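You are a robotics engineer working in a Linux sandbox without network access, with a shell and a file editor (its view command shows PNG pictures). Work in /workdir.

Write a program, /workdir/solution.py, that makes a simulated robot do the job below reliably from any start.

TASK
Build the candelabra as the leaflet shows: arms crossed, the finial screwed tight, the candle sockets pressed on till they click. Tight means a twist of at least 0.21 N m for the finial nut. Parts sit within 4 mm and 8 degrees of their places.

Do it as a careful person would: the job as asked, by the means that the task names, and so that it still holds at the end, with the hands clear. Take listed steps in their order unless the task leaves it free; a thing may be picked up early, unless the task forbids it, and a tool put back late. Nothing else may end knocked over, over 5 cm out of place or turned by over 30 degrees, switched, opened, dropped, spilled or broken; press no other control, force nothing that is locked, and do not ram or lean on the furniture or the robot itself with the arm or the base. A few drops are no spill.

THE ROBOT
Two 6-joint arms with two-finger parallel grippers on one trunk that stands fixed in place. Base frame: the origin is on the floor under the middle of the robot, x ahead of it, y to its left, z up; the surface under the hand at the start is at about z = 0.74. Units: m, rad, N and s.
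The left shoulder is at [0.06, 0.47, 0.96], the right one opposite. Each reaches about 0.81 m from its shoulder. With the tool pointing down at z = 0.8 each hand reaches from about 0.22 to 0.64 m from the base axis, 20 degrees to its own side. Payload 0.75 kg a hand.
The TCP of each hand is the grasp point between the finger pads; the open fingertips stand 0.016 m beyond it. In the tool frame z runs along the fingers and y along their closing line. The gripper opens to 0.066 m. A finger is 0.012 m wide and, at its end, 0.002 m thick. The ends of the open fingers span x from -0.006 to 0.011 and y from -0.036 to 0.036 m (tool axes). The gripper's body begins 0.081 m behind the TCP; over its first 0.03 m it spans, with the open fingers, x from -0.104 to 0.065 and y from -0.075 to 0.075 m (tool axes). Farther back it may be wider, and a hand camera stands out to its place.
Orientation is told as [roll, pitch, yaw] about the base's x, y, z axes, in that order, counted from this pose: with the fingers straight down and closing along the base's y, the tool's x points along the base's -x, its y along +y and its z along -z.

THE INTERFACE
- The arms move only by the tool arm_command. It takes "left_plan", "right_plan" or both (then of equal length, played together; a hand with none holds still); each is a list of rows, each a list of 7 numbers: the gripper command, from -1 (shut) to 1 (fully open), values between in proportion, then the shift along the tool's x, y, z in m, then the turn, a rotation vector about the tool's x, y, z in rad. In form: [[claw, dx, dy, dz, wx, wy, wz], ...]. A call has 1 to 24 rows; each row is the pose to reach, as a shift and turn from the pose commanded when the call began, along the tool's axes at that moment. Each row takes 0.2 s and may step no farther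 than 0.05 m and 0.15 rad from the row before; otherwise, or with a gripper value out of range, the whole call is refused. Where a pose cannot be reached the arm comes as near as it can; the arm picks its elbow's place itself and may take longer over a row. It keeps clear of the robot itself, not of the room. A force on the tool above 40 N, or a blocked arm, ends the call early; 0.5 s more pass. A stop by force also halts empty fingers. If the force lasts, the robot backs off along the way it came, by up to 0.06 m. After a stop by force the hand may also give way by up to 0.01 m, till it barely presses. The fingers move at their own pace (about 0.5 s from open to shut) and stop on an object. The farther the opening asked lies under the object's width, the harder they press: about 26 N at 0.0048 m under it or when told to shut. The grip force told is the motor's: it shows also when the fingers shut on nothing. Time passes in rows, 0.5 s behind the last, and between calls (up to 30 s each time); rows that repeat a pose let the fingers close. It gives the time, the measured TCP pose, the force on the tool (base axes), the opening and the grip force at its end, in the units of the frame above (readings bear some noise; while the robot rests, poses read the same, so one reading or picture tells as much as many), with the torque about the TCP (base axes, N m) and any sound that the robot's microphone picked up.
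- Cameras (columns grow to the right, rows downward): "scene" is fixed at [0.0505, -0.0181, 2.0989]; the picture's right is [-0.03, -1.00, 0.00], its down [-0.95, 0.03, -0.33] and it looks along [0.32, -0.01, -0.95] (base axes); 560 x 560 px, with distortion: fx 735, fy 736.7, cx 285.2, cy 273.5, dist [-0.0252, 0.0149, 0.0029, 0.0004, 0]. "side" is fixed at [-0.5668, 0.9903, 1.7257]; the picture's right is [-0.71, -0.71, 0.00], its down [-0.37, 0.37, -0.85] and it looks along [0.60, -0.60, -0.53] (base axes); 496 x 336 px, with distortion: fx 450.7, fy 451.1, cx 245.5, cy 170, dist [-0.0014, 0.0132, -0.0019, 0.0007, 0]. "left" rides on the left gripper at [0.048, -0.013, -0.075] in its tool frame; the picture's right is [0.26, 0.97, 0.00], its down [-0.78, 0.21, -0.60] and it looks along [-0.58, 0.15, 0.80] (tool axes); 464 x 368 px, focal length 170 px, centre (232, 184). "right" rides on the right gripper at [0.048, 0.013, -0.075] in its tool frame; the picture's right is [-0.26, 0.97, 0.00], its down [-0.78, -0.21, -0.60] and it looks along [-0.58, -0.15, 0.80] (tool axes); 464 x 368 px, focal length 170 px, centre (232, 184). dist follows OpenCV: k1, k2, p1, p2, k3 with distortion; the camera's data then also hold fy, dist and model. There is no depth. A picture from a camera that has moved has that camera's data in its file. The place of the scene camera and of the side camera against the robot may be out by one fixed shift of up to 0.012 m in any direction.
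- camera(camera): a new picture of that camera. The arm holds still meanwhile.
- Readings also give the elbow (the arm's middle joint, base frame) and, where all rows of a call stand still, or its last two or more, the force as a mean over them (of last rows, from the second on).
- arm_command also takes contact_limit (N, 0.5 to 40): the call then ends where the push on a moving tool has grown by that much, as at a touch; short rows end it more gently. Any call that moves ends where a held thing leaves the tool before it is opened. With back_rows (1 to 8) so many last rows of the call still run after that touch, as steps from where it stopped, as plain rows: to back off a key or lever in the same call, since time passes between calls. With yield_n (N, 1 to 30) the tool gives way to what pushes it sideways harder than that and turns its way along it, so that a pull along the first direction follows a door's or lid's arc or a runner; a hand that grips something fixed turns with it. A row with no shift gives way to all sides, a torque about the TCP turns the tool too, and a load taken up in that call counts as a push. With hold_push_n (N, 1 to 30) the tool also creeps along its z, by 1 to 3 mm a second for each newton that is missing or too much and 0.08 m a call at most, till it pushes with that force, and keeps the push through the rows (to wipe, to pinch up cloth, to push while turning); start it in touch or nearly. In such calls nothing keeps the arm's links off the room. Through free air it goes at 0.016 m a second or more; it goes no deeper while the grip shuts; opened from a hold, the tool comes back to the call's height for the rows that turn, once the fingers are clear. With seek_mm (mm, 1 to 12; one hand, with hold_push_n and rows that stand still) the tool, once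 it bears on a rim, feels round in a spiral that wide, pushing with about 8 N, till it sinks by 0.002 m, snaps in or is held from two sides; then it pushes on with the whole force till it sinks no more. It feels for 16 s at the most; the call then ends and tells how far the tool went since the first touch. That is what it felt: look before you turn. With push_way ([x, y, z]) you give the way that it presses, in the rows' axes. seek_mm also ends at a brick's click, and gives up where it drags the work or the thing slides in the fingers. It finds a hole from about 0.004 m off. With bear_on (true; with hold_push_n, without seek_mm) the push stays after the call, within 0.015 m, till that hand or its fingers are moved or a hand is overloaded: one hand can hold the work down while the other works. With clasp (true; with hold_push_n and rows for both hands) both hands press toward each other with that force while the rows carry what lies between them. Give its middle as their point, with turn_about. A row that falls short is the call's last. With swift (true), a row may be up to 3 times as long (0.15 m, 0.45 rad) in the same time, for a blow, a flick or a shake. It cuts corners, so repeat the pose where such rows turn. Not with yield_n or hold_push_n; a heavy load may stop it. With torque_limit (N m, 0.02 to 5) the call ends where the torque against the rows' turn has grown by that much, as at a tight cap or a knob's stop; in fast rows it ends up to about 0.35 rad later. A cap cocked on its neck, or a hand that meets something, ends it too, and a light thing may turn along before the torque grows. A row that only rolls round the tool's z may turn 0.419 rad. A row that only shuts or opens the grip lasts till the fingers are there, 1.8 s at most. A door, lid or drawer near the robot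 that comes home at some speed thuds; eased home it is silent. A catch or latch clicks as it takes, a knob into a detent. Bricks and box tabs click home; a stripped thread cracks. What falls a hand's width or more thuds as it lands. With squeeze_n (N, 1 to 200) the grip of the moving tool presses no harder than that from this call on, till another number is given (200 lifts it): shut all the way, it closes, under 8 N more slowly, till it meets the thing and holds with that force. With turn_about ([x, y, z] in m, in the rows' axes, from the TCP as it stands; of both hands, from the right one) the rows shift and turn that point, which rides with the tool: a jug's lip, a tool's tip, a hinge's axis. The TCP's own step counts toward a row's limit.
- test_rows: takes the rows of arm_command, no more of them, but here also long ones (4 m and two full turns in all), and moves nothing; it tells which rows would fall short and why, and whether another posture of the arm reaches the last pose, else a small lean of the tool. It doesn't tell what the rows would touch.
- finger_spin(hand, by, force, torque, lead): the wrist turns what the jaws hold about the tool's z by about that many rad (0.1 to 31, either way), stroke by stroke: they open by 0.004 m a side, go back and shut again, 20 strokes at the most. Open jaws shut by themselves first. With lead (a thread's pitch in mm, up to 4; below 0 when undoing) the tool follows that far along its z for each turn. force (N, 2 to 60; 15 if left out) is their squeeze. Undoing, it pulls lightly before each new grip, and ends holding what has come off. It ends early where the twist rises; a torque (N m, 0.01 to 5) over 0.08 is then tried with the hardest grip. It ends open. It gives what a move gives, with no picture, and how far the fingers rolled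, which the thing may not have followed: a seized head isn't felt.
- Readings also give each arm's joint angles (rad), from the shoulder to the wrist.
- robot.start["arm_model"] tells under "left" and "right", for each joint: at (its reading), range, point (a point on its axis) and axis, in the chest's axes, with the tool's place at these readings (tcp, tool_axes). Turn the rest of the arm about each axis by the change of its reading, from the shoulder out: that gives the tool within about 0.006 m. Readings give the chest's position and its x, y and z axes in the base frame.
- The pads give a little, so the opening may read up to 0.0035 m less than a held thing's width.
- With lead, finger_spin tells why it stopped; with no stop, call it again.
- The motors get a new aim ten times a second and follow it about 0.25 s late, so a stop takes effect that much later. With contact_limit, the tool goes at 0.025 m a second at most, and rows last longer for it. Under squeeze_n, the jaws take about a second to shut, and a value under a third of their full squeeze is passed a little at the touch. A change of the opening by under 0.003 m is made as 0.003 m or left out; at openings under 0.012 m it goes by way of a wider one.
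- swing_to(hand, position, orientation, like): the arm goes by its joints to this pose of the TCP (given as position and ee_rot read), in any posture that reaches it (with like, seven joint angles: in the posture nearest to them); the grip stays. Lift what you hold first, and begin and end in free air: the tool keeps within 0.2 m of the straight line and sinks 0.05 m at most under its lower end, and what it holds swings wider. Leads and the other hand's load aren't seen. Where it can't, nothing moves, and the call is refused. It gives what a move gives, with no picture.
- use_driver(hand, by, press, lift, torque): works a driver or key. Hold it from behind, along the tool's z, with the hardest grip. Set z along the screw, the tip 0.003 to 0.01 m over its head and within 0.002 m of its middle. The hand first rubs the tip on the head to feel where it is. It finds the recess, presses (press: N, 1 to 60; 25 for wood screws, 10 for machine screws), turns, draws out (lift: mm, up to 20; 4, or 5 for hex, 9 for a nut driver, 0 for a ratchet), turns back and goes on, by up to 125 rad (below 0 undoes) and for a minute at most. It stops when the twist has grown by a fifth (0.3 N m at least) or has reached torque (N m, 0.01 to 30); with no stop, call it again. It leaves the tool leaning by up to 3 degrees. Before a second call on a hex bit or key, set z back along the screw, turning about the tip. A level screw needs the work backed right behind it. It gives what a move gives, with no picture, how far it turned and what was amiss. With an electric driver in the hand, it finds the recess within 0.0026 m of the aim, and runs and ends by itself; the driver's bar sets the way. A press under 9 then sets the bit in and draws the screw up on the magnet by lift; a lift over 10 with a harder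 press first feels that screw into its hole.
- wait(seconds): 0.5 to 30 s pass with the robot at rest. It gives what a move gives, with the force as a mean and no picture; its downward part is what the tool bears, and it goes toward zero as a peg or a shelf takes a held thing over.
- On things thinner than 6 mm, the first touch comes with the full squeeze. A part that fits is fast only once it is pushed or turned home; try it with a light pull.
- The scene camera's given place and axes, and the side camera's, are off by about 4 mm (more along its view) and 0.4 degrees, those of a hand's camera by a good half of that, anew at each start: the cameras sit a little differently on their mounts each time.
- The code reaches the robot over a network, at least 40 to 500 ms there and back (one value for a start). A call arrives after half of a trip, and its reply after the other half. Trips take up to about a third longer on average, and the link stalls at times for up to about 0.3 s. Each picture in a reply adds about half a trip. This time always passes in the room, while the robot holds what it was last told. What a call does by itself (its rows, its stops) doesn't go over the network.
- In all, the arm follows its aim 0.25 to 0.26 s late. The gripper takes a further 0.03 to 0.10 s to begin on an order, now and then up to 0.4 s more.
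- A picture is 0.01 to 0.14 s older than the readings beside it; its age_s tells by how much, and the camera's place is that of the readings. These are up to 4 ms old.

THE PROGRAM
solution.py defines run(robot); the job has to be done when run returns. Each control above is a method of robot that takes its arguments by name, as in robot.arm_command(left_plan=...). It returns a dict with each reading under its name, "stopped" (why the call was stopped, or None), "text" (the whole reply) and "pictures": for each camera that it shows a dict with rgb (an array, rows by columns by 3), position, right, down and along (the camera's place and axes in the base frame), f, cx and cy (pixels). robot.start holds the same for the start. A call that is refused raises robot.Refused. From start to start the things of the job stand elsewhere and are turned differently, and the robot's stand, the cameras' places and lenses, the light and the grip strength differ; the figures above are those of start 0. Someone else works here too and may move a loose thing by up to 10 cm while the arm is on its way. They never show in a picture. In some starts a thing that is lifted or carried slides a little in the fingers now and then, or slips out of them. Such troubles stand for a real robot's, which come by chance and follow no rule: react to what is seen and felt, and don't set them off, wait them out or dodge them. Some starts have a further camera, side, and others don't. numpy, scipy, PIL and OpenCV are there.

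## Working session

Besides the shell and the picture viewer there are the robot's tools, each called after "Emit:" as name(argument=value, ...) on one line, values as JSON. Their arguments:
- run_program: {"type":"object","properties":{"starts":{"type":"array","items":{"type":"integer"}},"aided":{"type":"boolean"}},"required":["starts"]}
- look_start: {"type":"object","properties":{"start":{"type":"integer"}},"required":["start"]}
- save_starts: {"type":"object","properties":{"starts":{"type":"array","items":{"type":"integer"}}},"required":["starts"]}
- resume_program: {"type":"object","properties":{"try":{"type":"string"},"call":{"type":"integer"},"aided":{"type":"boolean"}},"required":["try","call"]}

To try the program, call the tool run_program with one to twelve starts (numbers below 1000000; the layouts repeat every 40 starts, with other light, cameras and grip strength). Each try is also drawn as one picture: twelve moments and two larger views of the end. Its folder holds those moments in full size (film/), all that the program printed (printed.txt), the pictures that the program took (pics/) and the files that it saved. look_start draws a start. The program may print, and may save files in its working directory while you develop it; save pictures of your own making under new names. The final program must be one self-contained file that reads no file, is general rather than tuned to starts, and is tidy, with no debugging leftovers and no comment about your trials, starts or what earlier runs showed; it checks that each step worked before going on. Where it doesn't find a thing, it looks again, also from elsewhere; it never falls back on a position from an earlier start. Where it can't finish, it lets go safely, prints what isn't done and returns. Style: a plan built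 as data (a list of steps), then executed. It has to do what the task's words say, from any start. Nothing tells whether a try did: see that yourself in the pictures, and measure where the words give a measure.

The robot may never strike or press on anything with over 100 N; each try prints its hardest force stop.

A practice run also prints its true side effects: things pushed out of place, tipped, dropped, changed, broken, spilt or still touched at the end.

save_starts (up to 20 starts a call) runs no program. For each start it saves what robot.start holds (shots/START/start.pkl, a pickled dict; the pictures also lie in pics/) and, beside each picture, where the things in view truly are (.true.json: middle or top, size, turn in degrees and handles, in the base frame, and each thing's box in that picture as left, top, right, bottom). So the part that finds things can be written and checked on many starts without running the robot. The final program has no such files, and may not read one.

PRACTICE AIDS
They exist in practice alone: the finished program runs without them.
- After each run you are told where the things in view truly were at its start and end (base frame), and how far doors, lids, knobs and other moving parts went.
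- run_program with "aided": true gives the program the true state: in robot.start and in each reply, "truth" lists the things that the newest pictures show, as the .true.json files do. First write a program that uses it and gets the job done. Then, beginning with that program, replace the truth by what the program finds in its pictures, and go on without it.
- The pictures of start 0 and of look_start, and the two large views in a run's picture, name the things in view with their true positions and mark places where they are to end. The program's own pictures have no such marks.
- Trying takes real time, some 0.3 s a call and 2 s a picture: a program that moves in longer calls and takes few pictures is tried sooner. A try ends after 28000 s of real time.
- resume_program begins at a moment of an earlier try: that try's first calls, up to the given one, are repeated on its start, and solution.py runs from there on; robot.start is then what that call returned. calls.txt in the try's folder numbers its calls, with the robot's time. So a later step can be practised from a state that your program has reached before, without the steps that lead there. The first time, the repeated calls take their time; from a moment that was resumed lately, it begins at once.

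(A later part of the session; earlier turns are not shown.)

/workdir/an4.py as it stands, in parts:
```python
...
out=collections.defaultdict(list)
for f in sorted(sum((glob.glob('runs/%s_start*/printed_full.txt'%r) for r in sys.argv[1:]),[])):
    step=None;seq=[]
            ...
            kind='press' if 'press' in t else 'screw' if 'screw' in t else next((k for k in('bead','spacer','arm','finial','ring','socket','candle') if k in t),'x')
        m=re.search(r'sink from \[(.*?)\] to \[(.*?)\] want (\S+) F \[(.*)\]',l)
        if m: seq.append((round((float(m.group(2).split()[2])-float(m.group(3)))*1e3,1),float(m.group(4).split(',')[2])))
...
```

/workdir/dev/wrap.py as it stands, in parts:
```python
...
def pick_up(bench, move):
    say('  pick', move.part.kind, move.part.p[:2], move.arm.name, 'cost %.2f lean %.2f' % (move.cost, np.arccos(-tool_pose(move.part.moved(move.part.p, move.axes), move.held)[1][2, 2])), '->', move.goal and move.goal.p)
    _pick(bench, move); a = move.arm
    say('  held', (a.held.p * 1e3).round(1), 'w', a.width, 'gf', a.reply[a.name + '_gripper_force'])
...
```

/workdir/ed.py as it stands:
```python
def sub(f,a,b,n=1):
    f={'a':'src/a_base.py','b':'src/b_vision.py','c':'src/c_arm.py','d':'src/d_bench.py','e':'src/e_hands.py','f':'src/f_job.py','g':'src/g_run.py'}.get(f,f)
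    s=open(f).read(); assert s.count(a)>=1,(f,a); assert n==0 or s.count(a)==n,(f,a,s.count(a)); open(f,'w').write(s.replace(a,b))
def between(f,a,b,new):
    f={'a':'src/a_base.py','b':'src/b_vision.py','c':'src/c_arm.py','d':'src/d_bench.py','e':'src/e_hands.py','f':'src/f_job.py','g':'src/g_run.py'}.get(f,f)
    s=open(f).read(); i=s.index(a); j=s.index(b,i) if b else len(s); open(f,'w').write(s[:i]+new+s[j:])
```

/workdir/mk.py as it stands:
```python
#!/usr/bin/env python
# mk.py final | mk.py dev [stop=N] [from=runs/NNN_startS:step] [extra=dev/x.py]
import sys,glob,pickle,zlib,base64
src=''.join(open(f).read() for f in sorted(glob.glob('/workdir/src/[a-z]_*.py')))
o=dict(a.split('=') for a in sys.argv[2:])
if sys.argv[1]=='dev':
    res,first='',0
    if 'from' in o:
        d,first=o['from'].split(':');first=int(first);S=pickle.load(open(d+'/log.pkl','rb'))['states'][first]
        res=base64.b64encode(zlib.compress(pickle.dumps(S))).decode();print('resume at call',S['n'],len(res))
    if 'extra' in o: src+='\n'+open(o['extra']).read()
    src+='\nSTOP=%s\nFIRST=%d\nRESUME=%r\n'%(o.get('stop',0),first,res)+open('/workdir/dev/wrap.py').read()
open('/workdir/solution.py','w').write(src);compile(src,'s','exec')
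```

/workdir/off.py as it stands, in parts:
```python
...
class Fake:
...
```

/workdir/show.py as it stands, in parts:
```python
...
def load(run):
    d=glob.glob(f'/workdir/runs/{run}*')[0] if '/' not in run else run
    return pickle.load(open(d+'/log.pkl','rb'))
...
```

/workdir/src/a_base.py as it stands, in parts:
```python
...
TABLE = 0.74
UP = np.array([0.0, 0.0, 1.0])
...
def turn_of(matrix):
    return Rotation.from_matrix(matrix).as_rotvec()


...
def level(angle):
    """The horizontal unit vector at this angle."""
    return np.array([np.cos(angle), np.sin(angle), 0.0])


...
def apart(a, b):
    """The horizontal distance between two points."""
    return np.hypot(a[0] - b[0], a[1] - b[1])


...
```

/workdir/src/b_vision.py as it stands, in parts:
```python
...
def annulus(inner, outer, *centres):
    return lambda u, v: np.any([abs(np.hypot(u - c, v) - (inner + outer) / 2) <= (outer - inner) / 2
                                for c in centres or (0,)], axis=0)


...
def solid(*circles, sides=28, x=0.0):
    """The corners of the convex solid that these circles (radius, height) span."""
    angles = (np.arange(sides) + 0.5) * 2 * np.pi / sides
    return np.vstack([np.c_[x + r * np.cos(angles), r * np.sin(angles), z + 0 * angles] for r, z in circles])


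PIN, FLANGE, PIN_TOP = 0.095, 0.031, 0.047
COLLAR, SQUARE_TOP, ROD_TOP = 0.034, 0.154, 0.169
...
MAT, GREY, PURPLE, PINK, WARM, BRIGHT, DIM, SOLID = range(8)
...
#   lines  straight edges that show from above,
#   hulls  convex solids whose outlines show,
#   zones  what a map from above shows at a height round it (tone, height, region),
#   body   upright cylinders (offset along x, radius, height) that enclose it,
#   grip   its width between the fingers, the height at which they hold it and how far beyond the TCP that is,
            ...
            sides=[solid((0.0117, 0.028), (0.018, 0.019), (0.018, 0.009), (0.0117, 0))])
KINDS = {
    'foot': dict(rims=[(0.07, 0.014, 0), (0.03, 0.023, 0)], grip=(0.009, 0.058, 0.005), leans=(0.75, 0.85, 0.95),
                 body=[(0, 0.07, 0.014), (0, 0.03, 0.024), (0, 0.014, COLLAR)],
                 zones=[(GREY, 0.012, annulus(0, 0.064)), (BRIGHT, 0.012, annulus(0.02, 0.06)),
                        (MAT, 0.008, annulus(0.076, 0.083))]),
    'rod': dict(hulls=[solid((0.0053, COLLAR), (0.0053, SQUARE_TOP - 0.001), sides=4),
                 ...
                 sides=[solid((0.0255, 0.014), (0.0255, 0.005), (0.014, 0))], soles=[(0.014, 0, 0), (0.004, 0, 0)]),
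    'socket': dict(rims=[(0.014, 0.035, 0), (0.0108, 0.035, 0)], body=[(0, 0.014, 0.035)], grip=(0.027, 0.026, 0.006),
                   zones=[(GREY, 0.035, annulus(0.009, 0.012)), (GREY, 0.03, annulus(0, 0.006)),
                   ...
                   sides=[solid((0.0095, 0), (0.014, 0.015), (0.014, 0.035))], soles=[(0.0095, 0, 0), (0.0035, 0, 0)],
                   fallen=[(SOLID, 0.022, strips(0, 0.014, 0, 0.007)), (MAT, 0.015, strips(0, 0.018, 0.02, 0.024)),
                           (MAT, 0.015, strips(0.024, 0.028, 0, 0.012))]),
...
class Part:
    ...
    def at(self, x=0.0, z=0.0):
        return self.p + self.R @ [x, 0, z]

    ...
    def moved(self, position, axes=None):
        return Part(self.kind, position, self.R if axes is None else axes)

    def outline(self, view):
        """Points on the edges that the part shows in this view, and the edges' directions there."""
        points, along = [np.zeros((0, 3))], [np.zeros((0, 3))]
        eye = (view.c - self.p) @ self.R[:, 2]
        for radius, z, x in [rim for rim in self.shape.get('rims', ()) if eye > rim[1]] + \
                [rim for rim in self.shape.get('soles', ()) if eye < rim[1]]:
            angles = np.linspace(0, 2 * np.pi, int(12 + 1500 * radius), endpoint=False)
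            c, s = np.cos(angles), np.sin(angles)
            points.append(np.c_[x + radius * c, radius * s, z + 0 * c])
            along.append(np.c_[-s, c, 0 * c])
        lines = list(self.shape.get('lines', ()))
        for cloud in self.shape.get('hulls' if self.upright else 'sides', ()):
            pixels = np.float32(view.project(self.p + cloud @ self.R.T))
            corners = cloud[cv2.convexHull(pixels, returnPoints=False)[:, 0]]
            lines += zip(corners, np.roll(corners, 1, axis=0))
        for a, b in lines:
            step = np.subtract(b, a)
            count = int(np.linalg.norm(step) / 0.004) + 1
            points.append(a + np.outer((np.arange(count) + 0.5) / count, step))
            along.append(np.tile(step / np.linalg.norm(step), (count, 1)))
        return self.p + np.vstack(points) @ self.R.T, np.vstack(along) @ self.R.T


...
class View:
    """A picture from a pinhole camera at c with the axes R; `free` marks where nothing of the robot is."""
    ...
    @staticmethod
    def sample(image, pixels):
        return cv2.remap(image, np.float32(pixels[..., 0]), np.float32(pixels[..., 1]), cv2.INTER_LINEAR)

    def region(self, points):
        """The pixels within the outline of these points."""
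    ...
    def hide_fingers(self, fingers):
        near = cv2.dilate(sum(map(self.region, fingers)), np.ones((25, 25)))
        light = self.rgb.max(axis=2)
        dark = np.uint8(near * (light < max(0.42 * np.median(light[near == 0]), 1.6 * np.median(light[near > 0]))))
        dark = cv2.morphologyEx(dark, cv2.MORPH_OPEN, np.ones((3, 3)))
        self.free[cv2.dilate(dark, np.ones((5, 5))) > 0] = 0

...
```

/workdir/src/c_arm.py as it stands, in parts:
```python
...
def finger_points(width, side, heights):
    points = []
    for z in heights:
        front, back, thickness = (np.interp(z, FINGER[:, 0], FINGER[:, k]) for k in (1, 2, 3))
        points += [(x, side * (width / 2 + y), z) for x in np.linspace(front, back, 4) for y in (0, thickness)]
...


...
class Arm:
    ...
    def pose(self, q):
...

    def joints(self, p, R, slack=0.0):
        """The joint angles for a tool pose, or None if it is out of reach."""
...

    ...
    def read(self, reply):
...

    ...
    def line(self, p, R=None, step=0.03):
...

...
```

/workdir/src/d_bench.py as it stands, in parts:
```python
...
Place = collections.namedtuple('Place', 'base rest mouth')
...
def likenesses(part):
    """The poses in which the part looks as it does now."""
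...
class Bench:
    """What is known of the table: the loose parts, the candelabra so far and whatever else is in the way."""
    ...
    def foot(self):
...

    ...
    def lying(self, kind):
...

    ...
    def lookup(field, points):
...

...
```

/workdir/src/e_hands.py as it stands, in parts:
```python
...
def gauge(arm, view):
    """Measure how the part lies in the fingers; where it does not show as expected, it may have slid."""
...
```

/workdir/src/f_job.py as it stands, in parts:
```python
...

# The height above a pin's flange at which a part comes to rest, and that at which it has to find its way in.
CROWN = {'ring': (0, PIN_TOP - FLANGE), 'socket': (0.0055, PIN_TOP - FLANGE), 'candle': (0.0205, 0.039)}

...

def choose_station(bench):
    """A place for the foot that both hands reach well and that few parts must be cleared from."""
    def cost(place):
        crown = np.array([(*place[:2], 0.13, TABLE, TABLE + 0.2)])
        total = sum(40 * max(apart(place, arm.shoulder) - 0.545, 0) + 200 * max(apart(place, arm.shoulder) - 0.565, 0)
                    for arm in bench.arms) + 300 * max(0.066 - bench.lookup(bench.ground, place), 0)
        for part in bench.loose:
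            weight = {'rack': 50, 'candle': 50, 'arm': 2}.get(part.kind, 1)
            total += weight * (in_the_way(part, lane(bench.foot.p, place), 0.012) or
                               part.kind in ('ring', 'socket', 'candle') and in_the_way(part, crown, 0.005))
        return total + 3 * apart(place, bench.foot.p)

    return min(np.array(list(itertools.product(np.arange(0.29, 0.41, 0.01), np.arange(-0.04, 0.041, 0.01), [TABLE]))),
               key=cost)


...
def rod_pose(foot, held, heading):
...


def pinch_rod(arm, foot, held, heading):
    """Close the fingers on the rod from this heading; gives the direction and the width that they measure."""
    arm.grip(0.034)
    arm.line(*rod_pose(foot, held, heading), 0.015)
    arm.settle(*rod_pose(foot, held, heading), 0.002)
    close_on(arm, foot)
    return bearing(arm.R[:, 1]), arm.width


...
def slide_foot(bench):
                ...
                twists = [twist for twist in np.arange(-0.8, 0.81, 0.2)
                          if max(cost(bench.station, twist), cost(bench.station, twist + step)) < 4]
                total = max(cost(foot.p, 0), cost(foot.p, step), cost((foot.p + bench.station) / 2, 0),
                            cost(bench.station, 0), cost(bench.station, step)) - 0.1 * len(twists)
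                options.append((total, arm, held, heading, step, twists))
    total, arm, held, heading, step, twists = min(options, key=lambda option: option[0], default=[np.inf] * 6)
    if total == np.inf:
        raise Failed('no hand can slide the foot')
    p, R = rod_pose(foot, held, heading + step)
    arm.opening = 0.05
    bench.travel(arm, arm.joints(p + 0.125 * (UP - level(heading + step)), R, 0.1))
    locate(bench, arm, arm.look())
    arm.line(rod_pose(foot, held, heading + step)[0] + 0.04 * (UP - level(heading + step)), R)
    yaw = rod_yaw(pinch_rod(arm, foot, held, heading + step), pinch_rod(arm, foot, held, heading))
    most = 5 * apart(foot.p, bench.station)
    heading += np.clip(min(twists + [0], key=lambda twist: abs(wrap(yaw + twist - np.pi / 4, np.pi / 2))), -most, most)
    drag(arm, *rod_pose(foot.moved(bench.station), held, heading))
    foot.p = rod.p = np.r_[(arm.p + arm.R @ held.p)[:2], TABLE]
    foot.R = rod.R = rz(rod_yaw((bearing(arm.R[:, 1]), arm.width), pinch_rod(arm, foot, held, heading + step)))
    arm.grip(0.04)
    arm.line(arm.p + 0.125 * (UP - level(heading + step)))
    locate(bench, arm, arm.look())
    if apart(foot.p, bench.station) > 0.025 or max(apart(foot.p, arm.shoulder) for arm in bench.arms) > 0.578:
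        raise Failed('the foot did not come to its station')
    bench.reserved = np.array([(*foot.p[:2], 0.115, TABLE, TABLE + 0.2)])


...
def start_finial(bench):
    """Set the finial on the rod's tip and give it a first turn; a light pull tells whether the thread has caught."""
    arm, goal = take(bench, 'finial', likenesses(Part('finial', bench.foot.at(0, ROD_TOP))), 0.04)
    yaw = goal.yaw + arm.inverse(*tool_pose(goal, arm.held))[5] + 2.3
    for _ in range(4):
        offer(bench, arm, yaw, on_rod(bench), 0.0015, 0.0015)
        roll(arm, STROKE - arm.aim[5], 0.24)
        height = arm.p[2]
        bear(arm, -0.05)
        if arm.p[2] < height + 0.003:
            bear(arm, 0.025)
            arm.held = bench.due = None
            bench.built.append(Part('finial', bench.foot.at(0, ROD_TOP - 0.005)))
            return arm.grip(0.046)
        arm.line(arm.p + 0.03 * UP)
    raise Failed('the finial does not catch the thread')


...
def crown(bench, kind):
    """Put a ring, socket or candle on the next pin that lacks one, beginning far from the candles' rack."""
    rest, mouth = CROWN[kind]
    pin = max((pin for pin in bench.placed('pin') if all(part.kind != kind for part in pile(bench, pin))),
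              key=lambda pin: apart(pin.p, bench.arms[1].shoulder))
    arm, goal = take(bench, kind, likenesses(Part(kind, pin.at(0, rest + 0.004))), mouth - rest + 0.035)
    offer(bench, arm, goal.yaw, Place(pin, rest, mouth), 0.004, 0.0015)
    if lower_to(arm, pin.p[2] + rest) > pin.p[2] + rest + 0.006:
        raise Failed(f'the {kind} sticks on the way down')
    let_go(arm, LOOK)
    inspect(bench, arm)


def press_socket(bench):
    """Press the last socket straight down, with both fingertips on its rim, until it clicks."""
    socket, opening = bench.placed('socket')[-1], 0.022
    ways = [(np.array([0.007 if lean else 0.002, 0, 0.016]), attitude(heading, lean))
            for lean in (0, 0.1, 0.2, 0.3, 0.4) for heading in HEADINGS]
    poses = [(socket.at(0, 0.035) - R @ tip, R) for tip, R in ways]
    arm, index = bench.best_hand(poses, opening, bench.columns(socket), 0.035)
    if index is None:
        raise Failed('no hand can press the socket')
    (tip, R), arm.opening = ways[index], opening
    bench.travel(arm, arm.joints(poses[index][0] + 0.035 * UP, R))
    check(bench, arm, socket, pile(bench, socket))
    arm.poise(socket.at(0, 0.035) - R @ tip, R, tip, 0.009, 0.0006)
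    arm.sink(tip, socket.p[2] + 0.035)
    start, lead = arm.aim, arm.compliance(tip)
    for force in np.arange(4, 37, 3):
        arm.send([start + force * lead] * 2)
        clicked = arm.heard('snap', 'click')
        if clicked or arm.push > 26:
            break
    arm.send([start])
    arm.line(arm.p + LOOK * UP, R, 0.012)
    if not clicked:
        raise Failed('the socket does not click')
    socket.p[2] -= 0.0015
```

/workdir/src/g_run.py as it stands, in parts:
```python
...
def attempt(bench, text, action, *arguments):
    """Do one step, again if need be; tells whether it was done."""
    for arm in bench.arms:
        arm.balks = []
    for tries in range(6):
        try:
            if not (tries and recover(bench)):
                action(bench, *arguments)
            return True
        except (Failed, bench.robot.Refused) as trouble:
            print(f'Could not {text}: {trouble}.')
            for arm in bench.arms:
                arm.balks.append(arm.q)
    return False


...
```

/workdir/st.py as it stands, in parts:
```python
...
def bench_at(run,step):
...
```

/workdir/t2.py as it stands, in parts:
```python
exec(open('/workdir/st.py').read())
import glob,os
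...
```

View /workdir/v/m.png

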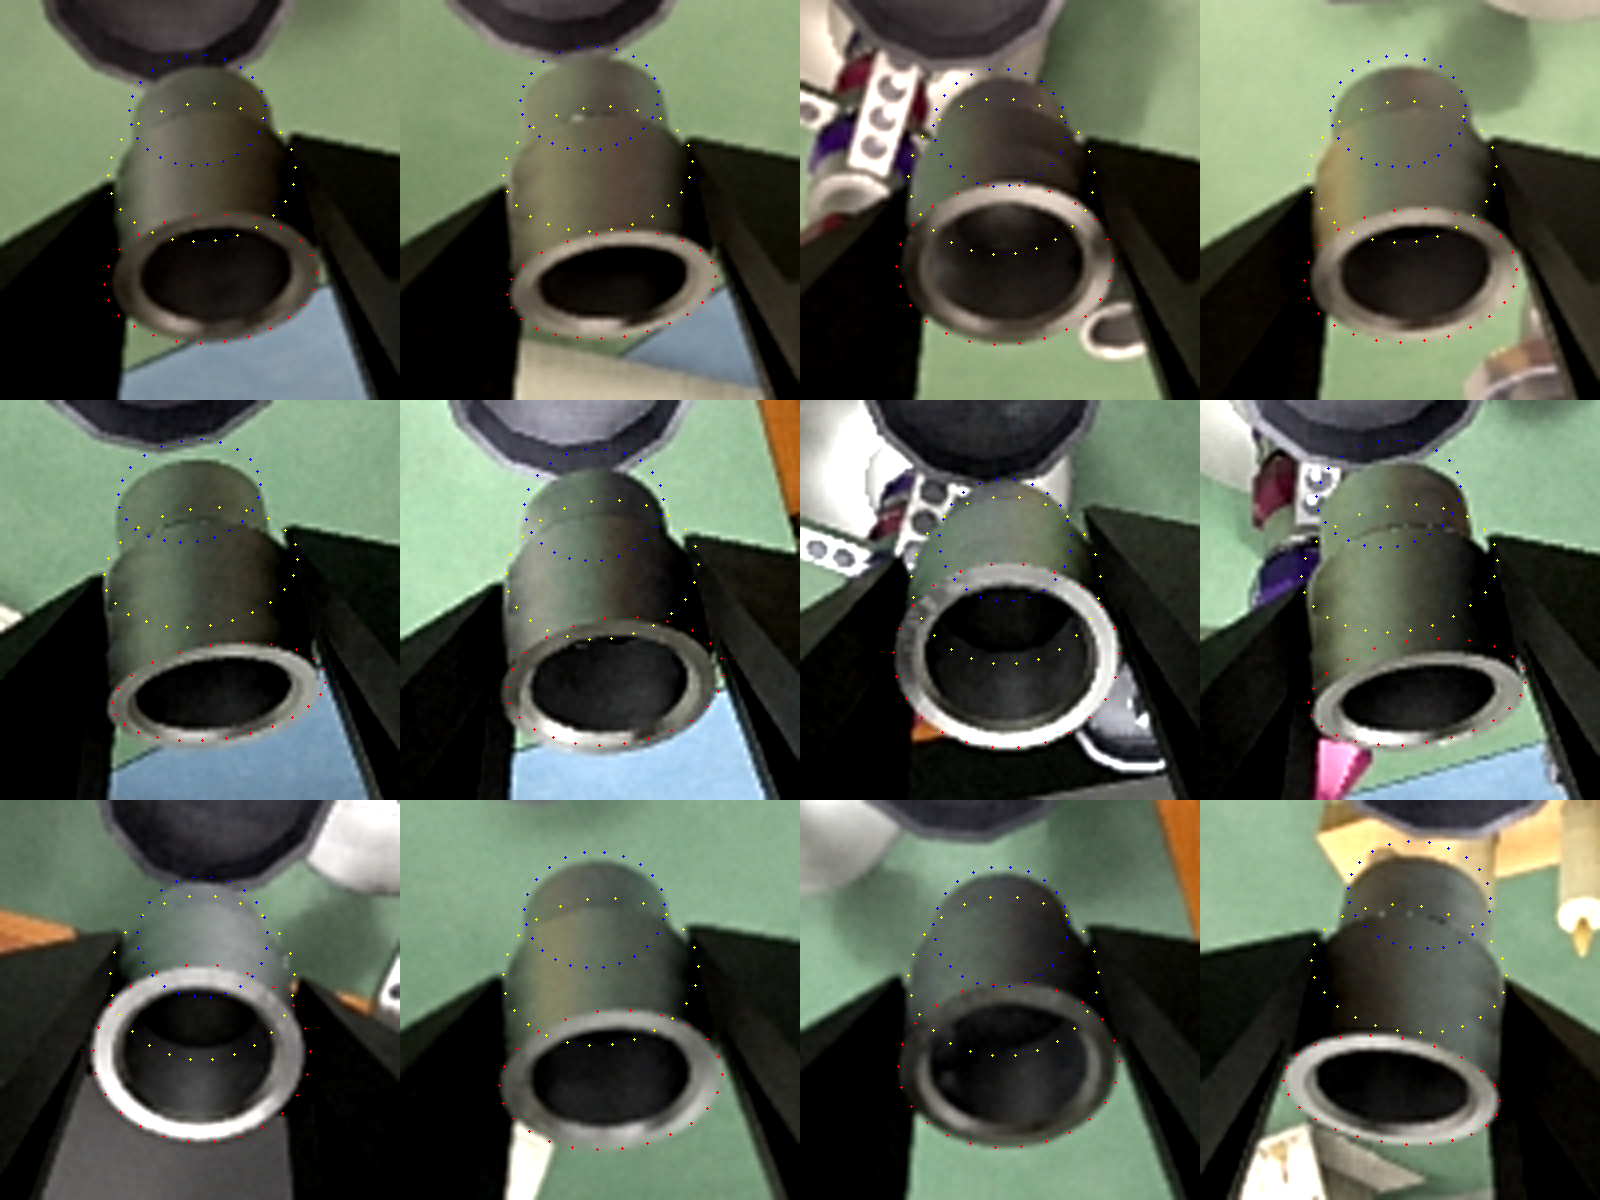

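```bash
cd /workdir && cat > t3.py <<'E'
exec(open('/workdir/st.py').read())
import glob,os,re,pickle
# collect socket offers: pick-time held pose, views, true offset
cases=[]
for d in sorted(glob.glob('runs/053_start*')+glob.glob('runs/046_start*')):
    D=load(os.path.basename(d));L=open(d+'/printed_full.txt').read().split('== step')
    b=Bench(Fake(0))
    for blk in L:
        if not re.match(r' \d+ put on socket',blk) or 'Could not' in blk: continue
        blk=blk[blk.rindex('  pick'):]
        g=[int(x) for x in re.findall(r'fit (\d+) gauge',blk)];sk=re.findall(r'to \[(.*?)\] want',blk)
        pre=blk[:blk.rindex('sink from')];pin=[int(x) for x in re.findall(r'fit (\d+) locate pin',pre)];gl=[int(x) for x in re.findall(r'fit (\d+) gauge',pre)]
        if not sk or not pin: continue
        def tool(i,key):
            f=D['fits'][i];v=D['views'][f['view']];a=b.arms[v['h']=='right'];a.error=v['error'];p,R=a.pose(v['q']);k,pp,RR=f[key][0]
            return p,R,R.T@(pp-p),R.T@RR,v,a
        views=[]
        for vid in sorted({D['fits'][i]['view'] for i in g})[:2]:
            i=[i for i in g if D['fits'][i]['view']==vid][0];p,R,_,_,v,a=tool(i,'before')
            w=View(dict(v['pic'],rgb=v['rgb']));w.c,w.R=v['c'],v['R'];w.hide_fingers([p+finger_points(v['width'],s,(0.016,-0.06))@R.T for s in(-1,1)]);views.append((w,p,R))
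        p,R,hp,hR,_,_=tool(g[0],'before')
        last=[i for i in gl if D['fits'][i]['view']==D['fits'][gl[-1]]['view']];best=max(last,key=lambda i:D['fits'][i]['support']-.08*(i!=last[0]))
        p,R,hp1,hR1,_,_=tool(best,'after')
        off=np.r_[D['fits'][pin[-1]]['after'][0][1][:2]-np.array(sk[-1].split(),float)[:2],0]
        cases.append(dict(n=d[5:]+blk[7:7],views=views,hp=hp,hR=hR,true=hp1+R.T@off,old=hp1,R=R,taps=len(sk)))
pickle.dump([{**c,'views':[(w.__dict__,p,R) for w,p,R in c['views']]} for c in cases],open('v/sock.pkl','wb'))
for c in cases:
    ah=np.cross(c['R'][:,1],UP);print(c['n'],'lean %.2f'%np.arccos(-c['R'][2,2]),'taps',c['taps'],'true-pick %.1f'%(1e3*ah@c['R']@(c['true']-c['hp'])),'true-old %.1f'%(1e3*ah@c['R']@(c['true']-c['old'])))
E
python t3.py | column -c 200
```

```text
bash: column: command not found
Exception ignored on flushing sys.stdout:
BrokenPipeError: [Errno 32] Broken pipe
```

```bash
cd /workdir && python t3.py | paste - - - | cut -c1-220
```

```text
046_start1 lean 0.30 taps 3 true-pick 1.6 true-old 3.3	046_start1 lean 0.47 taps 3 true-pick -0.3 true-old 1.2	046_start1 lean 0.01 taps 1 true-pick 2.1 true-old 0.7
046_start1 lean 0.14 taps 3 true-pick -3.5 true-old 2.0	046_start2 lean 0.45 taps 6 true-pick 0.6 true-old 1.6	046_start2 lean 0.44 taps 3 true-pick 1.5 true-old 2.4
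046_start2 lean 0.60 taps 1 true-pick 1.3 true-old 2.5	046_start2 lean 0.93 taps 1 true-pick -0.5 true-old 1.8	046_start5 lean 0.13 taps 10 true-pick 0.1 true-old 4.1
046_start5 lean 0.29 taps 1 true-pick 0.5 true-old 1.2	046_start5 lean 0.01 taps 1 true-pick 0.0 true-old 0.3	046_start5 lean 0.01 taps 1 true-pick 0.1 true-old 0.1
046_start6 lean 0.43 taps 1 true-pick 0.1 true-old 0.9	046_start6 lean 0.20 taps 1 true-pick 0.8 true-old -1.0	046_start7 lean 0.50 taps 23 true-pick 2.1 true-old 3.3
046_start7 lean 0.30 taps 1 true-pick 0.7 true-old 2.2	046_start7 lean 0.01 taps 1 true-pick 0.8 true-old 1.4	046_start7 lean 0.31 taps 1 true-pick 0.5 true-old 0.7
046_start8 lean 0.45 taps 3 true-pick 1.2 true-old 2.2	046_start8 lean 0.14 taps 1 true-pick 0.5 true-old 0.4	046_start8 lean 0.14 taps 1 true-pick -0.9 true-old 0.3
053_start11 lean 0.61 taps 1 true-pick 0.0 true-old 0.2	053_start11 lean 0.18 taps 1 true-pick 1.7 true-old 0.6	053_start11 lean 0.14 taps 1 true-pick 0.9 true-old 0.6
053_start11 lean 0.70 taps 6 true-pick -1.7 true-old 1.2	053_start12 lean 0.47 taps 3 true-pick 0.9 true-old 1.8	053_start12 lean 0.35 taps 3 true-pick 0.3 true-old 1.9
053_start12 lean 0.01 taps 1 true-pick 0.9 true-old 0.9	053_start12 lean 0.47 taps 4 true-pick -0.7 true-old 1.1	053_start13 lean 0.72 taps 6 true-pick -1.5 true-old 2.9
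053_start13 lean 0.47 taps 1 true-pick 0.0 true-old 0.1	053_start13 lean 0.01 taps 1 true-pick -0.2 true-old -0.3	053_start13 lean 0.02 taps 1 true-pick 0.3 true-old -0.5
053_start14 lean 0.73 taps 6 true-pick -2.3 true-old 1.2	053_start14 lean 0.36 taps 1 true-pick 1.8 true-old 0.6	053_start14 lean 0.01 taps 1 true-pick -0.8 true-old -0.2
053_start14 lean 0.01 taps 1 true-pick 0.6 true-old 0.7	053_start15 lean 0.33 taps 3 true-pick 1.9 true-old 2.6	053_start15 lean 0.44 taps 3 true-pick 0.4 true-old 0.9
053_start15 lean 0.15 taps 3 true-pick 0.7 true-old 1.6	053_start15 lean 0.30 taps 3 true-pick 0.3 true-old 1.3	053_start3 lean 0.02 taps 1 true-pick 0.1 true-old 1.6
053_start3 lean 0.30 taps 1 true-pick 0.1 true-old 0.6	053_start3 lean 0.15 taps 1 true-pick 0.6 true-old 0.8	053_start3 lean 0.48 taps 1 true-pick 0.8 true-old 1.4
053_start4 lean 0.32 taps 3 true-pick 1.8 true-old 2.8	053_start4 lean 0.02 taps 1 true-pick 1.8 true-old 0.8	053_start4 lean 0.00 taps 1 true-pick -0.1 true-old 0.1
053_start4 lean 0.47 taps 3 true-pick 2.7 true-old 1.1		
```

```bash
cd /workdir && cat > t4.py <<'E'
exec(open('/workdir/st.py').read())
import pickle
cases=pickle.load(open('v/sock.pkl','rb'))
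for c in cases:
    vs=[]
    for d,p,R in c['views']:
        w=View.__new__(View);w.__dict__.update(d);vs.append((w,p,R))
    c['views']=vs
class A(Arm):
    def __init__(s):pass
    def holding(s): return s.held.moved(s.p+s.R@s.held.p,s.R@s.held.R)
sup=[]
_f=fit
def fit(*a):
    s=_f(*a);sup.append(s);return s
def trial(name,**shape):
    old=dict(KINDS['socket']);KINDS['socket'].update(shape);E=[];S=[]
    for c in cases:
        a=A();a.held=Part('socket',c['hp'],c['hR'])
        for w,p,R in c['views']:
            a.p,a.R=p,R;sup.clear()
            try:gauge(a,w)
            except Failed: pass
            S.append(max(sup))
        ah=np.cross(c['R'][:,1],UP);F=np.array([ah,c['R'][:,1],UP])@c['R']
        E.append(np.r_[1e3*F[:2]@(c['true']-a.held.p),1e3*F@(a.held.p-c['hp']),np.degrees(turn_of(a.held.R@c['hR'].T)[1])])
    E=np.array(E);print(name,'sup %.3f min %.2f'%(np.mean(S),min(S)),'err',E[:,:2].mean(0).round(2),E[:,:2].std(0).round(2),'move',E[:,2:].mean(0).round(2),E[:,2:].std(0).round(2))
    KINDS['socket'].clear();KINDS['socket'].update(old)
if __name__=='__main__':
  trial('old')
  for ro,ri,z in ((.0135,.0105,.035),(.0135,.0105,.034),(.0135,.0105,.036),(.013,.0105,.035),(.0135,.010,.035),(.0135,.011,.035)):
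    trial((ro,ri,z),rims=[(ro,z,0),(ri,z,0)])
  for rb in (.009,.01,.0105,.011):
    trial(('base',rb),rims=[(.0135,.035,0),(.0105,.035,0)],hulls=[solid((rb,0),(.0135,.016),(.0135,.035))])
E
python t4.py
```

```text
old sup 0.875 min 0.64 err [ 1.27 -0.12] [1.06 0.46] move [-0.85  0.12 -0.93  1.46] [1.48 0.32 1.   2.29]Traceback (most recent call last):
  File "/workdir/t4.py", line 32, in <module>
    trial((ro,ri,z),rims=[(ro,z,0),(ri,z,0)])
    ~~~~~^^^^^^^^^^^^^^^^^^^^^^^^^^^^^^^^^^^^
  File "/workdir/t4.py", line 22, in trial
    try:gauge(a,w)
        ~~~~~^^^^^
  File "<string>", line 1238, in gauge
  File "/workdir/t4.py", line 15, in fit
    s=_f(*a);sup.append(s);return s
  File "<string>", line 406, in fit
  File "<string>", line 378, in edge_profiles
  File "<string>", line 367, in edges
  File "<string>", line 255, in sample
cv2.error: OpenCV(4.12.0) /io/opencv/modules/imgproc/src/imgwarp.cpp:1703: error: (-215:Assertion failed) !_map1.empty() in function 'remap'
```

```bash
cd /workdir && python - <<'E'
from ed import *
sub('b',"""    def sample(image, pixels):
""","""    def sample(image, pixels):
        if not pixels.size:
            return np.zeros(pixels.shape[:-1] + image.shape[2:])
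""")
E
./mk.py final; python t4.py
```

```text
old sup 0.875 min 0.64 err [ 1.27 -0.12] [1.06 0.46] move [-0.85  0.12 -0.93  1.46] [1.48 0.32 1.   2.29]
(0.0135, 0.0105, 0.035) sup 0.867 min 0.65 err [ 1.23 -0.18] [1.05 0.53] move [-0.81  0.18 -0.42  0.9 ] [1.34 0.34 1.27 2.58]
(0.0135, 0.0105, 0.034) sup 0.858 min 0.61 err [ 0.49 -0.12] [1.26 0.51] move [-0.07  0.13  0.07  0.5 ] [1.39 0.32 1.21 1.76]
(0.0135, 0.0105, 0.036) sup 0.866 min 0.59 err [ 1.96 -0.19] [1.18 0.56] move [-1.53  0.19 -0.95  1.07] [1.46 0.36 1.14 2.51]
(0.013, 0.0105, 0.035) sup 0.847 min 0.58 err [ 1.09 -0.21] [1.44 0.6 ] move [-0.66  0.22 -0.2   0.36] [1.6  0.39 1.49 2.23]
(0.0135, 0.01, 0.035) sup 0.829 min 0.59 err [ 1.12 -0.06] [1.54 0.55] move [-0.7   0.07 -0.8   1.82] [1.69 0.31 1.1  2.56]
(0.0135, 0.011, 0.035) sup 0.873 min 0.52 err [ 1.37 -0.22] [1.24 0.49] move [-0.94  0.23 -0.23  0.73] [1.41 0.35 1.26 2.36]
('base', 0.009) sup 0.821 min 0.59 err [ 1.93 -0.39] [1.63 0.59] move [-1.5   0.4   0.2   1.13] [1.43 0.51 1.66 1.38]
('base', 0.01) sup 0.866 min 0.63 err [ 0.7  -0.27] [1.62 0.52] move [-0.28  0.27 -0.09 -0.04] [1.42 0.44 1.54 1.7 ]
('base', 0.0105) sup 0.893 min 0.68 err [ 0.05 -0.22] [1.66 0.49] move [ 0.38  0.22 -0.2  -0.68] [1.37 0.42 1.63 1.64]
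('base', 0.011) sup 0.891 min 0.68 err [-0.54 -0.11] [1.57 0.49] move [ 0.96  0.12 -0.3  -1.25] [1.36 0.42 1.51 1.72]
```

```bash
cd /workdir && cat > t5.py <<'E'
__name__='x';exec(open('/workdir/t4.py').read())
for z in (.033,.034):
  for ro,ri in ((.0135,.0105),(.014,.0108),(.0138,.0105)):
    trial((ro,ri,z),rims=[(ro,z,0),(ri,z,0)])
    for rb,zc in ((.0105,.016),(.011,.016),(.0105,.019)):
        trial(('   base',rb,zc),rims=[(ro,z,0),(ri,z,0)],hulls=[solid((rb,0),(.0135,zc),(.0135,z))])
E
python t5.py
```

```text
(0.0135, 0.0105, 0.033) sup 0.852 min 0.54 err [-0.25 -0.06] [1.22 0.5 ] move [0.67 0.06 0.39 0.63] [1.39 0.34 1.12 1.88]
('   base', 0.0105, 0.016) sup 0.868 min 0.69 err [ 1.37 -0.24] [1.2  0.52] move [-0.95  0.25  1.54  1.14] [1.06 0.46 1.64 1.4 ]
('   base', 0.011, 0.016) sup 0.873 min 0.67 err [ 0.63 -0.13] [1.19 0.52] move [-0.21  0.14  1.27  0.51] [1.08 0.45 1.59 1.5 ]
('   base', 0.0105, 0.019) sup 0.863 min 0.66 err [ 1.45 -0.2 ] [1.26 0.52] move [-1.02  0.2   1.66  1.4 ] [1.06 0.45 1.65 1.66]
(0.014, 0.0108, 0.033) sup 0.873 min 0.48 err [-0.35 -0.07] [1.2  0.45] move [0.77 0.08 0.26 0.79] [1.39 0.34 1.14 1.91]
('   base', 0.0105, 0.016) sup 0.865 min 0.67 err [ 1.33 -0.2 ] [1.09 0.44] move [-0.9   0.2   1.19  1.69] [0.98 0.4  1.5  1.24]
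('   base', 0.011, 0.016) sup 0.881 min 0.63 err [ 0.6  -0.09] [1.13 0.43] move [-0.18  0.1   1.18  1.01] [0.92 0.39 1.46 1.34]
('   base', 0.0105, 0.019) sup 0.862 min 0.66 err [ 1.42 -0.18] [1.13 0.43] move [-0.99  0.18  1.46  1.64] [1.02 0.38 1.68 1.5 ]
(0.0138, 0.0105, 0.033) sup 0.844 min 0.54 err [-0.3  -0.07] [1.25 0.53] move [0.72 0.08 0.35 0.72] [1.4  0.36 1.17 2.16]
('   base', 0.0105, 0.016) sup 0.857 min 0.66 err [ 1.26 -0.19] [1.15 0.48] move [-0.84  0.19  1.24  1.5 ] [1.04 0.44 1.37 1.3 ]
('   base', 0.011, 0.016) sup 0.866 min 0.65 err [ 0.52 -0.08] [1.21 0.48] move [-0.09  0.09  1.09  0.83] [1.04 0.43 1.35 1.49]
('   base', 0.0105, 0.019) sup 0.851 min 0.67 err [ 1.43 -0.18] [1.13 0.48] move [-1.01  0.19  1.49  1.38] [0.96 0.43 1.43 1.33]
(0.0135, 0.0105, 0.034) sup 0.858 min 0.61 err [ 0.49 -0.12] [1.26 0.51] move [-0.07  0.13  0.07  0.5 ] [1.39 0.32 1.21 1.76]
('   base', 0.0105, 0.016) sup 0.879 min 0.68 err [ 0.78 -0.2 ] [1.34 0.53] move [-0.35  0.2   0.8   0.29] [1.16 0.45 1.37 1.98]
('   base', 0.011, 0.016) sup 0.888 min 0.69 err [-0.01 -0.12] [1.39 0.49] move [ 0.44  0.13  0.59 -0.45] [1.22 0.44 1.34 1.93]
('   base', 0.0105, 0.019) sup 0.869 min 0.66 err [ 0.81 -0.18] [1.32 0.53] move [-0.38  0.18  0.83  0.16] [1.14 0.43 1.26 1.79]
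(0.014, 0.0108, 0.034) sup 0.869 min 0.58 err [ 0.55 -0.11] [1.16 0.46] move [-0.12  0.11 -0.35  1.38] [1.36 0.32 1.11 2.14]
('   base', 0.0105, 0.016) sup 0.892 min 0.68 err [ 0.74 -0.17] [1.27 0.46] move [-0.32  0.18  0.62  0.53] [1.04 0.4  1.35 1.44]
('   base', 0.011, 0.016) sup 0.903 min 0.70 err [-0.06 -0.07] [1.26 0.45] move [ 0.48  0.07  0.33 -0.18] [1.05 0.4  1.35 1.13]
('   base', 0.0105, 0.019) sup 0.886 min 0.66 err [ 0.85 -0.12] [1.25 0.45] move [-0.42  0.12  0.63  0.68] [1.   0.39 1.56 1.34]
(0.0138, 0.0105, 0.034) sup 0.848 min 0.59 err [ 0.55 -0.09] [1.11 0.52] move [-0.13  0.1  -0.19  1.03] [1.48 0.34 1.   1.94]
('   base', 0.0105, 0.016) sup 0.870 min 0.68 err [ 0.65 -0.17] [1.34 0.48] move [-0.23  0.17  0.57  0.44] [1.17 0.43 1.27 1.67]
('   base', 0.011, 0.016) sup 0.885 min 0.68 err [-0.11 -0.07] [1.32 0.49] move [ 0.53  0.08  0.33 -0.21] [1.13 0.44 1.42 1.66]
('   base', 0.0105, 0.019) sup 0.864 min 0.67 err [ 0.7  -0.14] [1.31 0.47] move [-0.27  0.14  0.53  0.45] [1.1  0.42 1.26 1.61]
```

```bash
cd /workdir && python - <<'E'
from ed import *
sub('b',"""#   hulls  convex solids whose outlines show,
""","""#   hulls  convex solids whose outlines show,
#   close  those whose outlines show only in the hand,
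""")
between('b',"    'socket': dict(","                   fallen=[(SOLID, 0.022","""    'socket': dict(rims=[(0.014, CUP, 0), (0.0108, CUP, 0)], body=[(0, 0.014, CUP)], grip=(0.027, 0.026, 0.006),
                   zones=[(GREY, CUP, annulus(0.009, 0.012)), (GREY, 0.03, annulus(0, 0.006)),
                          (MAT, CUP, annulus(0.018, 0.022))], tilts=(np.pi / 2, np.pi),
                   close=[SOCKET], sides=[SOCKET], soles=[(0.011, 0, 0), (0.0035, 0, 0)],
""")
sub('b',"PIN, FLANGE, PIN_TOP = 0.095, 0.031, 0.047","PIN, FLANGE, PIN_TOP, CUP = 0.095, 0.031, 0.047, 0.034")
sub('b',"""KINDS = {
""","""SOCKET = solid((0.011, 0), (0.0135, 0.016), (0.0135, CUP))
KINDS = {
""")
sub('b',"""        for cloud in self.shape.get('hulls' if self.upright else 'sides', ()):
""","""        close = self.shape.get('close', ()) if np.linalg.norm(view.c - self.p) < 0.135 else ()
        for cloud in self.shape.get('hulls' if self.upright else 'sides', close):
""")
sub('f',"""# The height above a pin's flange at which a part comes to rest, and that at which it has to find its way in.
CROWN = {'ring': (0, PIN_TOP - FLANGE), 'socket': (0.0055, PIN_TOP - FLANGE), 'candle': (0.0205, 0.039)}""",
"""# The height above a pin's flange at which a part comes to rest, that at which it has to find its way in, and how far
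# it must sink from there to count as in.
CROWN = {'ring': (0, PIN_TOP - FLANGE, 0.004), 'socket': (0.0055, PIN_TOP - FLANGE, 0.004),
         'candle': (0.0205, 0.004 + CUP, 0.005)}""")
sub('f',"    rest, mouth = CROWN[kind]","    rest, mouth, depth = CROWN[kind]")
sub('f',"Place(pin, rest, mouth), 0.004, 0.0015)","Place(pin, rest, mouth), depth, 0.0015)")
s=open('src/f_job.py').read();s=s.replace("socket.at(0, 0.035)","socket.at(0, CUP)").replace("socket.p[2] + 0.035)","socket.p[2] + CUP)");open('src/f_job.py','w').write(s)
between('f',"def choose_station","        for part in bench.loose:\n            weight",'''def overreach(bench, place):
    """How far the foot at this place is beyond each hand's reach; the finial's hand has to stand upright over it."""
    finial = next(iter(bench.lying('finial')), bench.foot)
    return [apart(place, arm.shoulder) - reach
            for arm, reach in zip(sorted(bench.arms, key=lambda arm: apart(arm.shoulder, finial.p)), (0.553, 0.58))]


def choose_station(bench):
    """A place for the foot that both hands reach well and that few parts must be cleared from."""
    def cost(place):
        crown = np.array([(*place[:2], 0.13, TABLE, TABLE + 0.2)])
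        total = sum(40 * max(beyond + 0.03, 0) + 600 * max(beyond + 0.009, 0) for beyond in overreach(bench, place))
        total += 300 * max(0.066 - bench.lookup(bench.ground, place), 0) + 30 * max(0.31 - place[0], 0)
''')
sub('f',"""    if apart(foot.p, bench.station) > 0.025 or max(apart(foot.p, arm.shoulder) for arm in bench.arms) > 0.578:""",
"""    if apart(foot.p, bench.station) > 0.025 or max(overreach(bench, foot.p)) > 0:""")
sub('f',"""def pinch_rod(""",'''def stand_off(arm, p, R):
    """The tool place above this one, and as far back as the arm allows, from which the camera has the foot in view."""
    places = [p + 0.125 * UP - back * np.cross(R[:, 1], UP) for back in (0.125, 0.08, 0.04, 0)]
    return next((place for place in places if arm.joints(place, R, 0.03) is not None), places[-1])


def pinch_rod(''')
sub('f',"arm.joints(p + 0.125 * (UP - level(heading + step)), R, 0.1))","arm.joints(stand_off(arm, p, R), R, 0.1))")
sub('f',"""    arm.line(rod_pose(foot, held, heading + step)[0] + 0.04 * (UP - level(heading + step)), R)
""","""    p, R = rod_pose(foot, held, heading + step)
    arm.line(p + (stand_off(arm, p, R) - p) / 3, R)
""")
sub('f',"    arm.line(arm.p + 0.125 * (UP - level(heading + step)))","    arm.line(stand_off(arm, arm.p, arm.R))")
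sub('f',"likenesses(Part('finial', bench.foot.at(0, ROD_TOP))), 0.04)","likenesses(Part('finial', bench.foot.at(0, ROD_TOP))), 0.03)")
E
sed -n '/^def between/,/^$/p' ed.py; grep -n "0.035" src/f_job.py; sed -n '/^def overreach/,/^def clear_station/p' src/f_job.py; ./mk.py final; cat > t.py <<'E'
exec(open('/workdir/st.py').read())
import glob,os
for d in sorted(glob.glob('runs/053_start*')+glob.glob('runs/046_start*')):
    b=bench_at(os.path.basename(d),1);s=choose_station(b);print(d,b.foot.p[:2],s[:2],np.round(overreach(b,s),3),'ground %.3f'%b.lookup(b.ground,s))
E
python t.py
```

```text
def between(f,a,b,new):
    f={'a':'src/a_base.py','b':'src/b_vision.py','c':'src/c_arm.py','d':'src/d_bench.py','e':'src/e_hands.py','f':'src/f_job.py','g':'src/g_run.py'}.get(f,f)
    s=open(f).read(); i=s.index(a); j=s.index(b,i) if b else len(s); open(f,'w').write(s[:i]+new+s[j:])
331:    arm.line(arm.p + 0.035 * UP)
362:    arm, goal = take(bench, kind, likenesses(Part(kind, pin.at(0, rest + 0.004))), mouth - rest + 0.035)
376:    arm, index = bench.best_hand(poses, opening, bench.columns(socket), 0.035)
380:    bench.travel(arm, arm.joints(poses[index][0] + 0.035 * UP, R))
def overreach(bench, place):
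    """How far the foot at this place is beyond each hand's reach; the finial's hand has to stand upright over it."""
    finial = next(iter(bench.lying('finial')), bench.foot)
    return [apart(place, arm.shoulder) - reach
            for arm, reach in zip(sorted(bench.arms, key=lambda arm: apart(arm.shoulder, finial.p)), (0.553, 0.58))]


def choose_station(bench):
    """A place for the foot that both hands reach well and that few parts must be cleared from."""
    def cost(place):
        crown = np.array([(*place[:2], 0.13, TABLE, TABLE + 0.2)])
        total = sum(40 * max(beyond + 0.03, 0) + 600 * max(beyond + 0.009, 0) for beyond in overreach(bench, place))
        total += 300 * max(0.066 - bench.lookup(bench.ground, place), 0) + 30 * max(0.31 - place[0], 0)
        for part in bench.loose:
            weight = {'rack': 50, 'candle': 50, 'arm': 2}.get(part.kind, 1)
            total += weight * (in_the_way(part, lane(bench.foot.p, place), 0.012) or
                               part.kind in ('ring', 'socket', 'candle') and in_the_way(part, crown, 0.005))
        return total + 3 * apart(place, bench.foot.p)

    return min(np.array(list(itertools.product(np.arange(0.29, 0.41, 0.01), np.arange(-0.04, 0.041, 0.01), [TABLE]))),
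               key=cost)


def clear_station(bench):
runs/046_start1 [0.4102 0.0786] [0.32 0.02] [-0.033 -0.025] ground 0.072
runs/046_start2 [0.4713 0.0408] [0.3  0.02] [-0.043 -0.034] ground 0.102
runs/046_start4 [ 0.2799 -0.0518] [0.31 0.01] [-0.029 -0.039] ground 0.148
runs/046_start5 [0.4366 0.12  ] [0.31 0.04] [-0.056 -0.012] ground 0.070
runs/046_start6 [ 0.4952 -0.0351] [ 0.29 -0.02] [-0.012 -0.075] ground 0.094
runs/046_start7 [0.4008 0.0665] [0.31 0.02] [-0.038 -0.03 ] ground 0.116
runs/046_start8 [0.2839 0.0499] [0.31 0.03] [-0.047 -0.021] ground 0.131
runs/046_start9 [0.5015 0.0911] [0.32 0.02] [-0.033 -0.025] ground 0.070
runs/053_start10 [0.4453 0.0191] [0.35 0.01] [-0.009 -0.019] ground 0.180
runs/053_start11 [0.5242 0.074 ] [0.35 0.02] [-0.018 -0.011] ground 0.058
runs/053_start12 [0.4458 0.0742] [0.31 0.02] [-0.038 -0.03 ] ground 0.113
runs/053_start13 [ 0.4896 -0.0235] [0.32 0.03] [-0.042 -0.016] ground 0.074
runs/053_start14 [0.3409 0.1246] [0.31 0.02] [-0.038 -0.03 ] ground 0.118
runs/053_start15 [ 0.4213 -0.0505] [0.31 0.02] [-0.038 -0.03 ] ground 0.116
runs/053_start3 [0.5129 0.043 ] [0.31 0.01] [-0.029 -0.039] ground 0.116
runs/053_start4 [ 0.2322 -0.0779] [0.31 0.01] [-0.029 -0.039] ground 0.145
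```

```bash
cd /workdir && python - <<'E'
from ed import *
sub('f',"(0.553, 0.58))]","(0.553, 0.59))]")
sub('f',"total += 300 * max(0.066","total += 600 * max(0.068")
E
./mk.py dev
```

```text
(no output)
```

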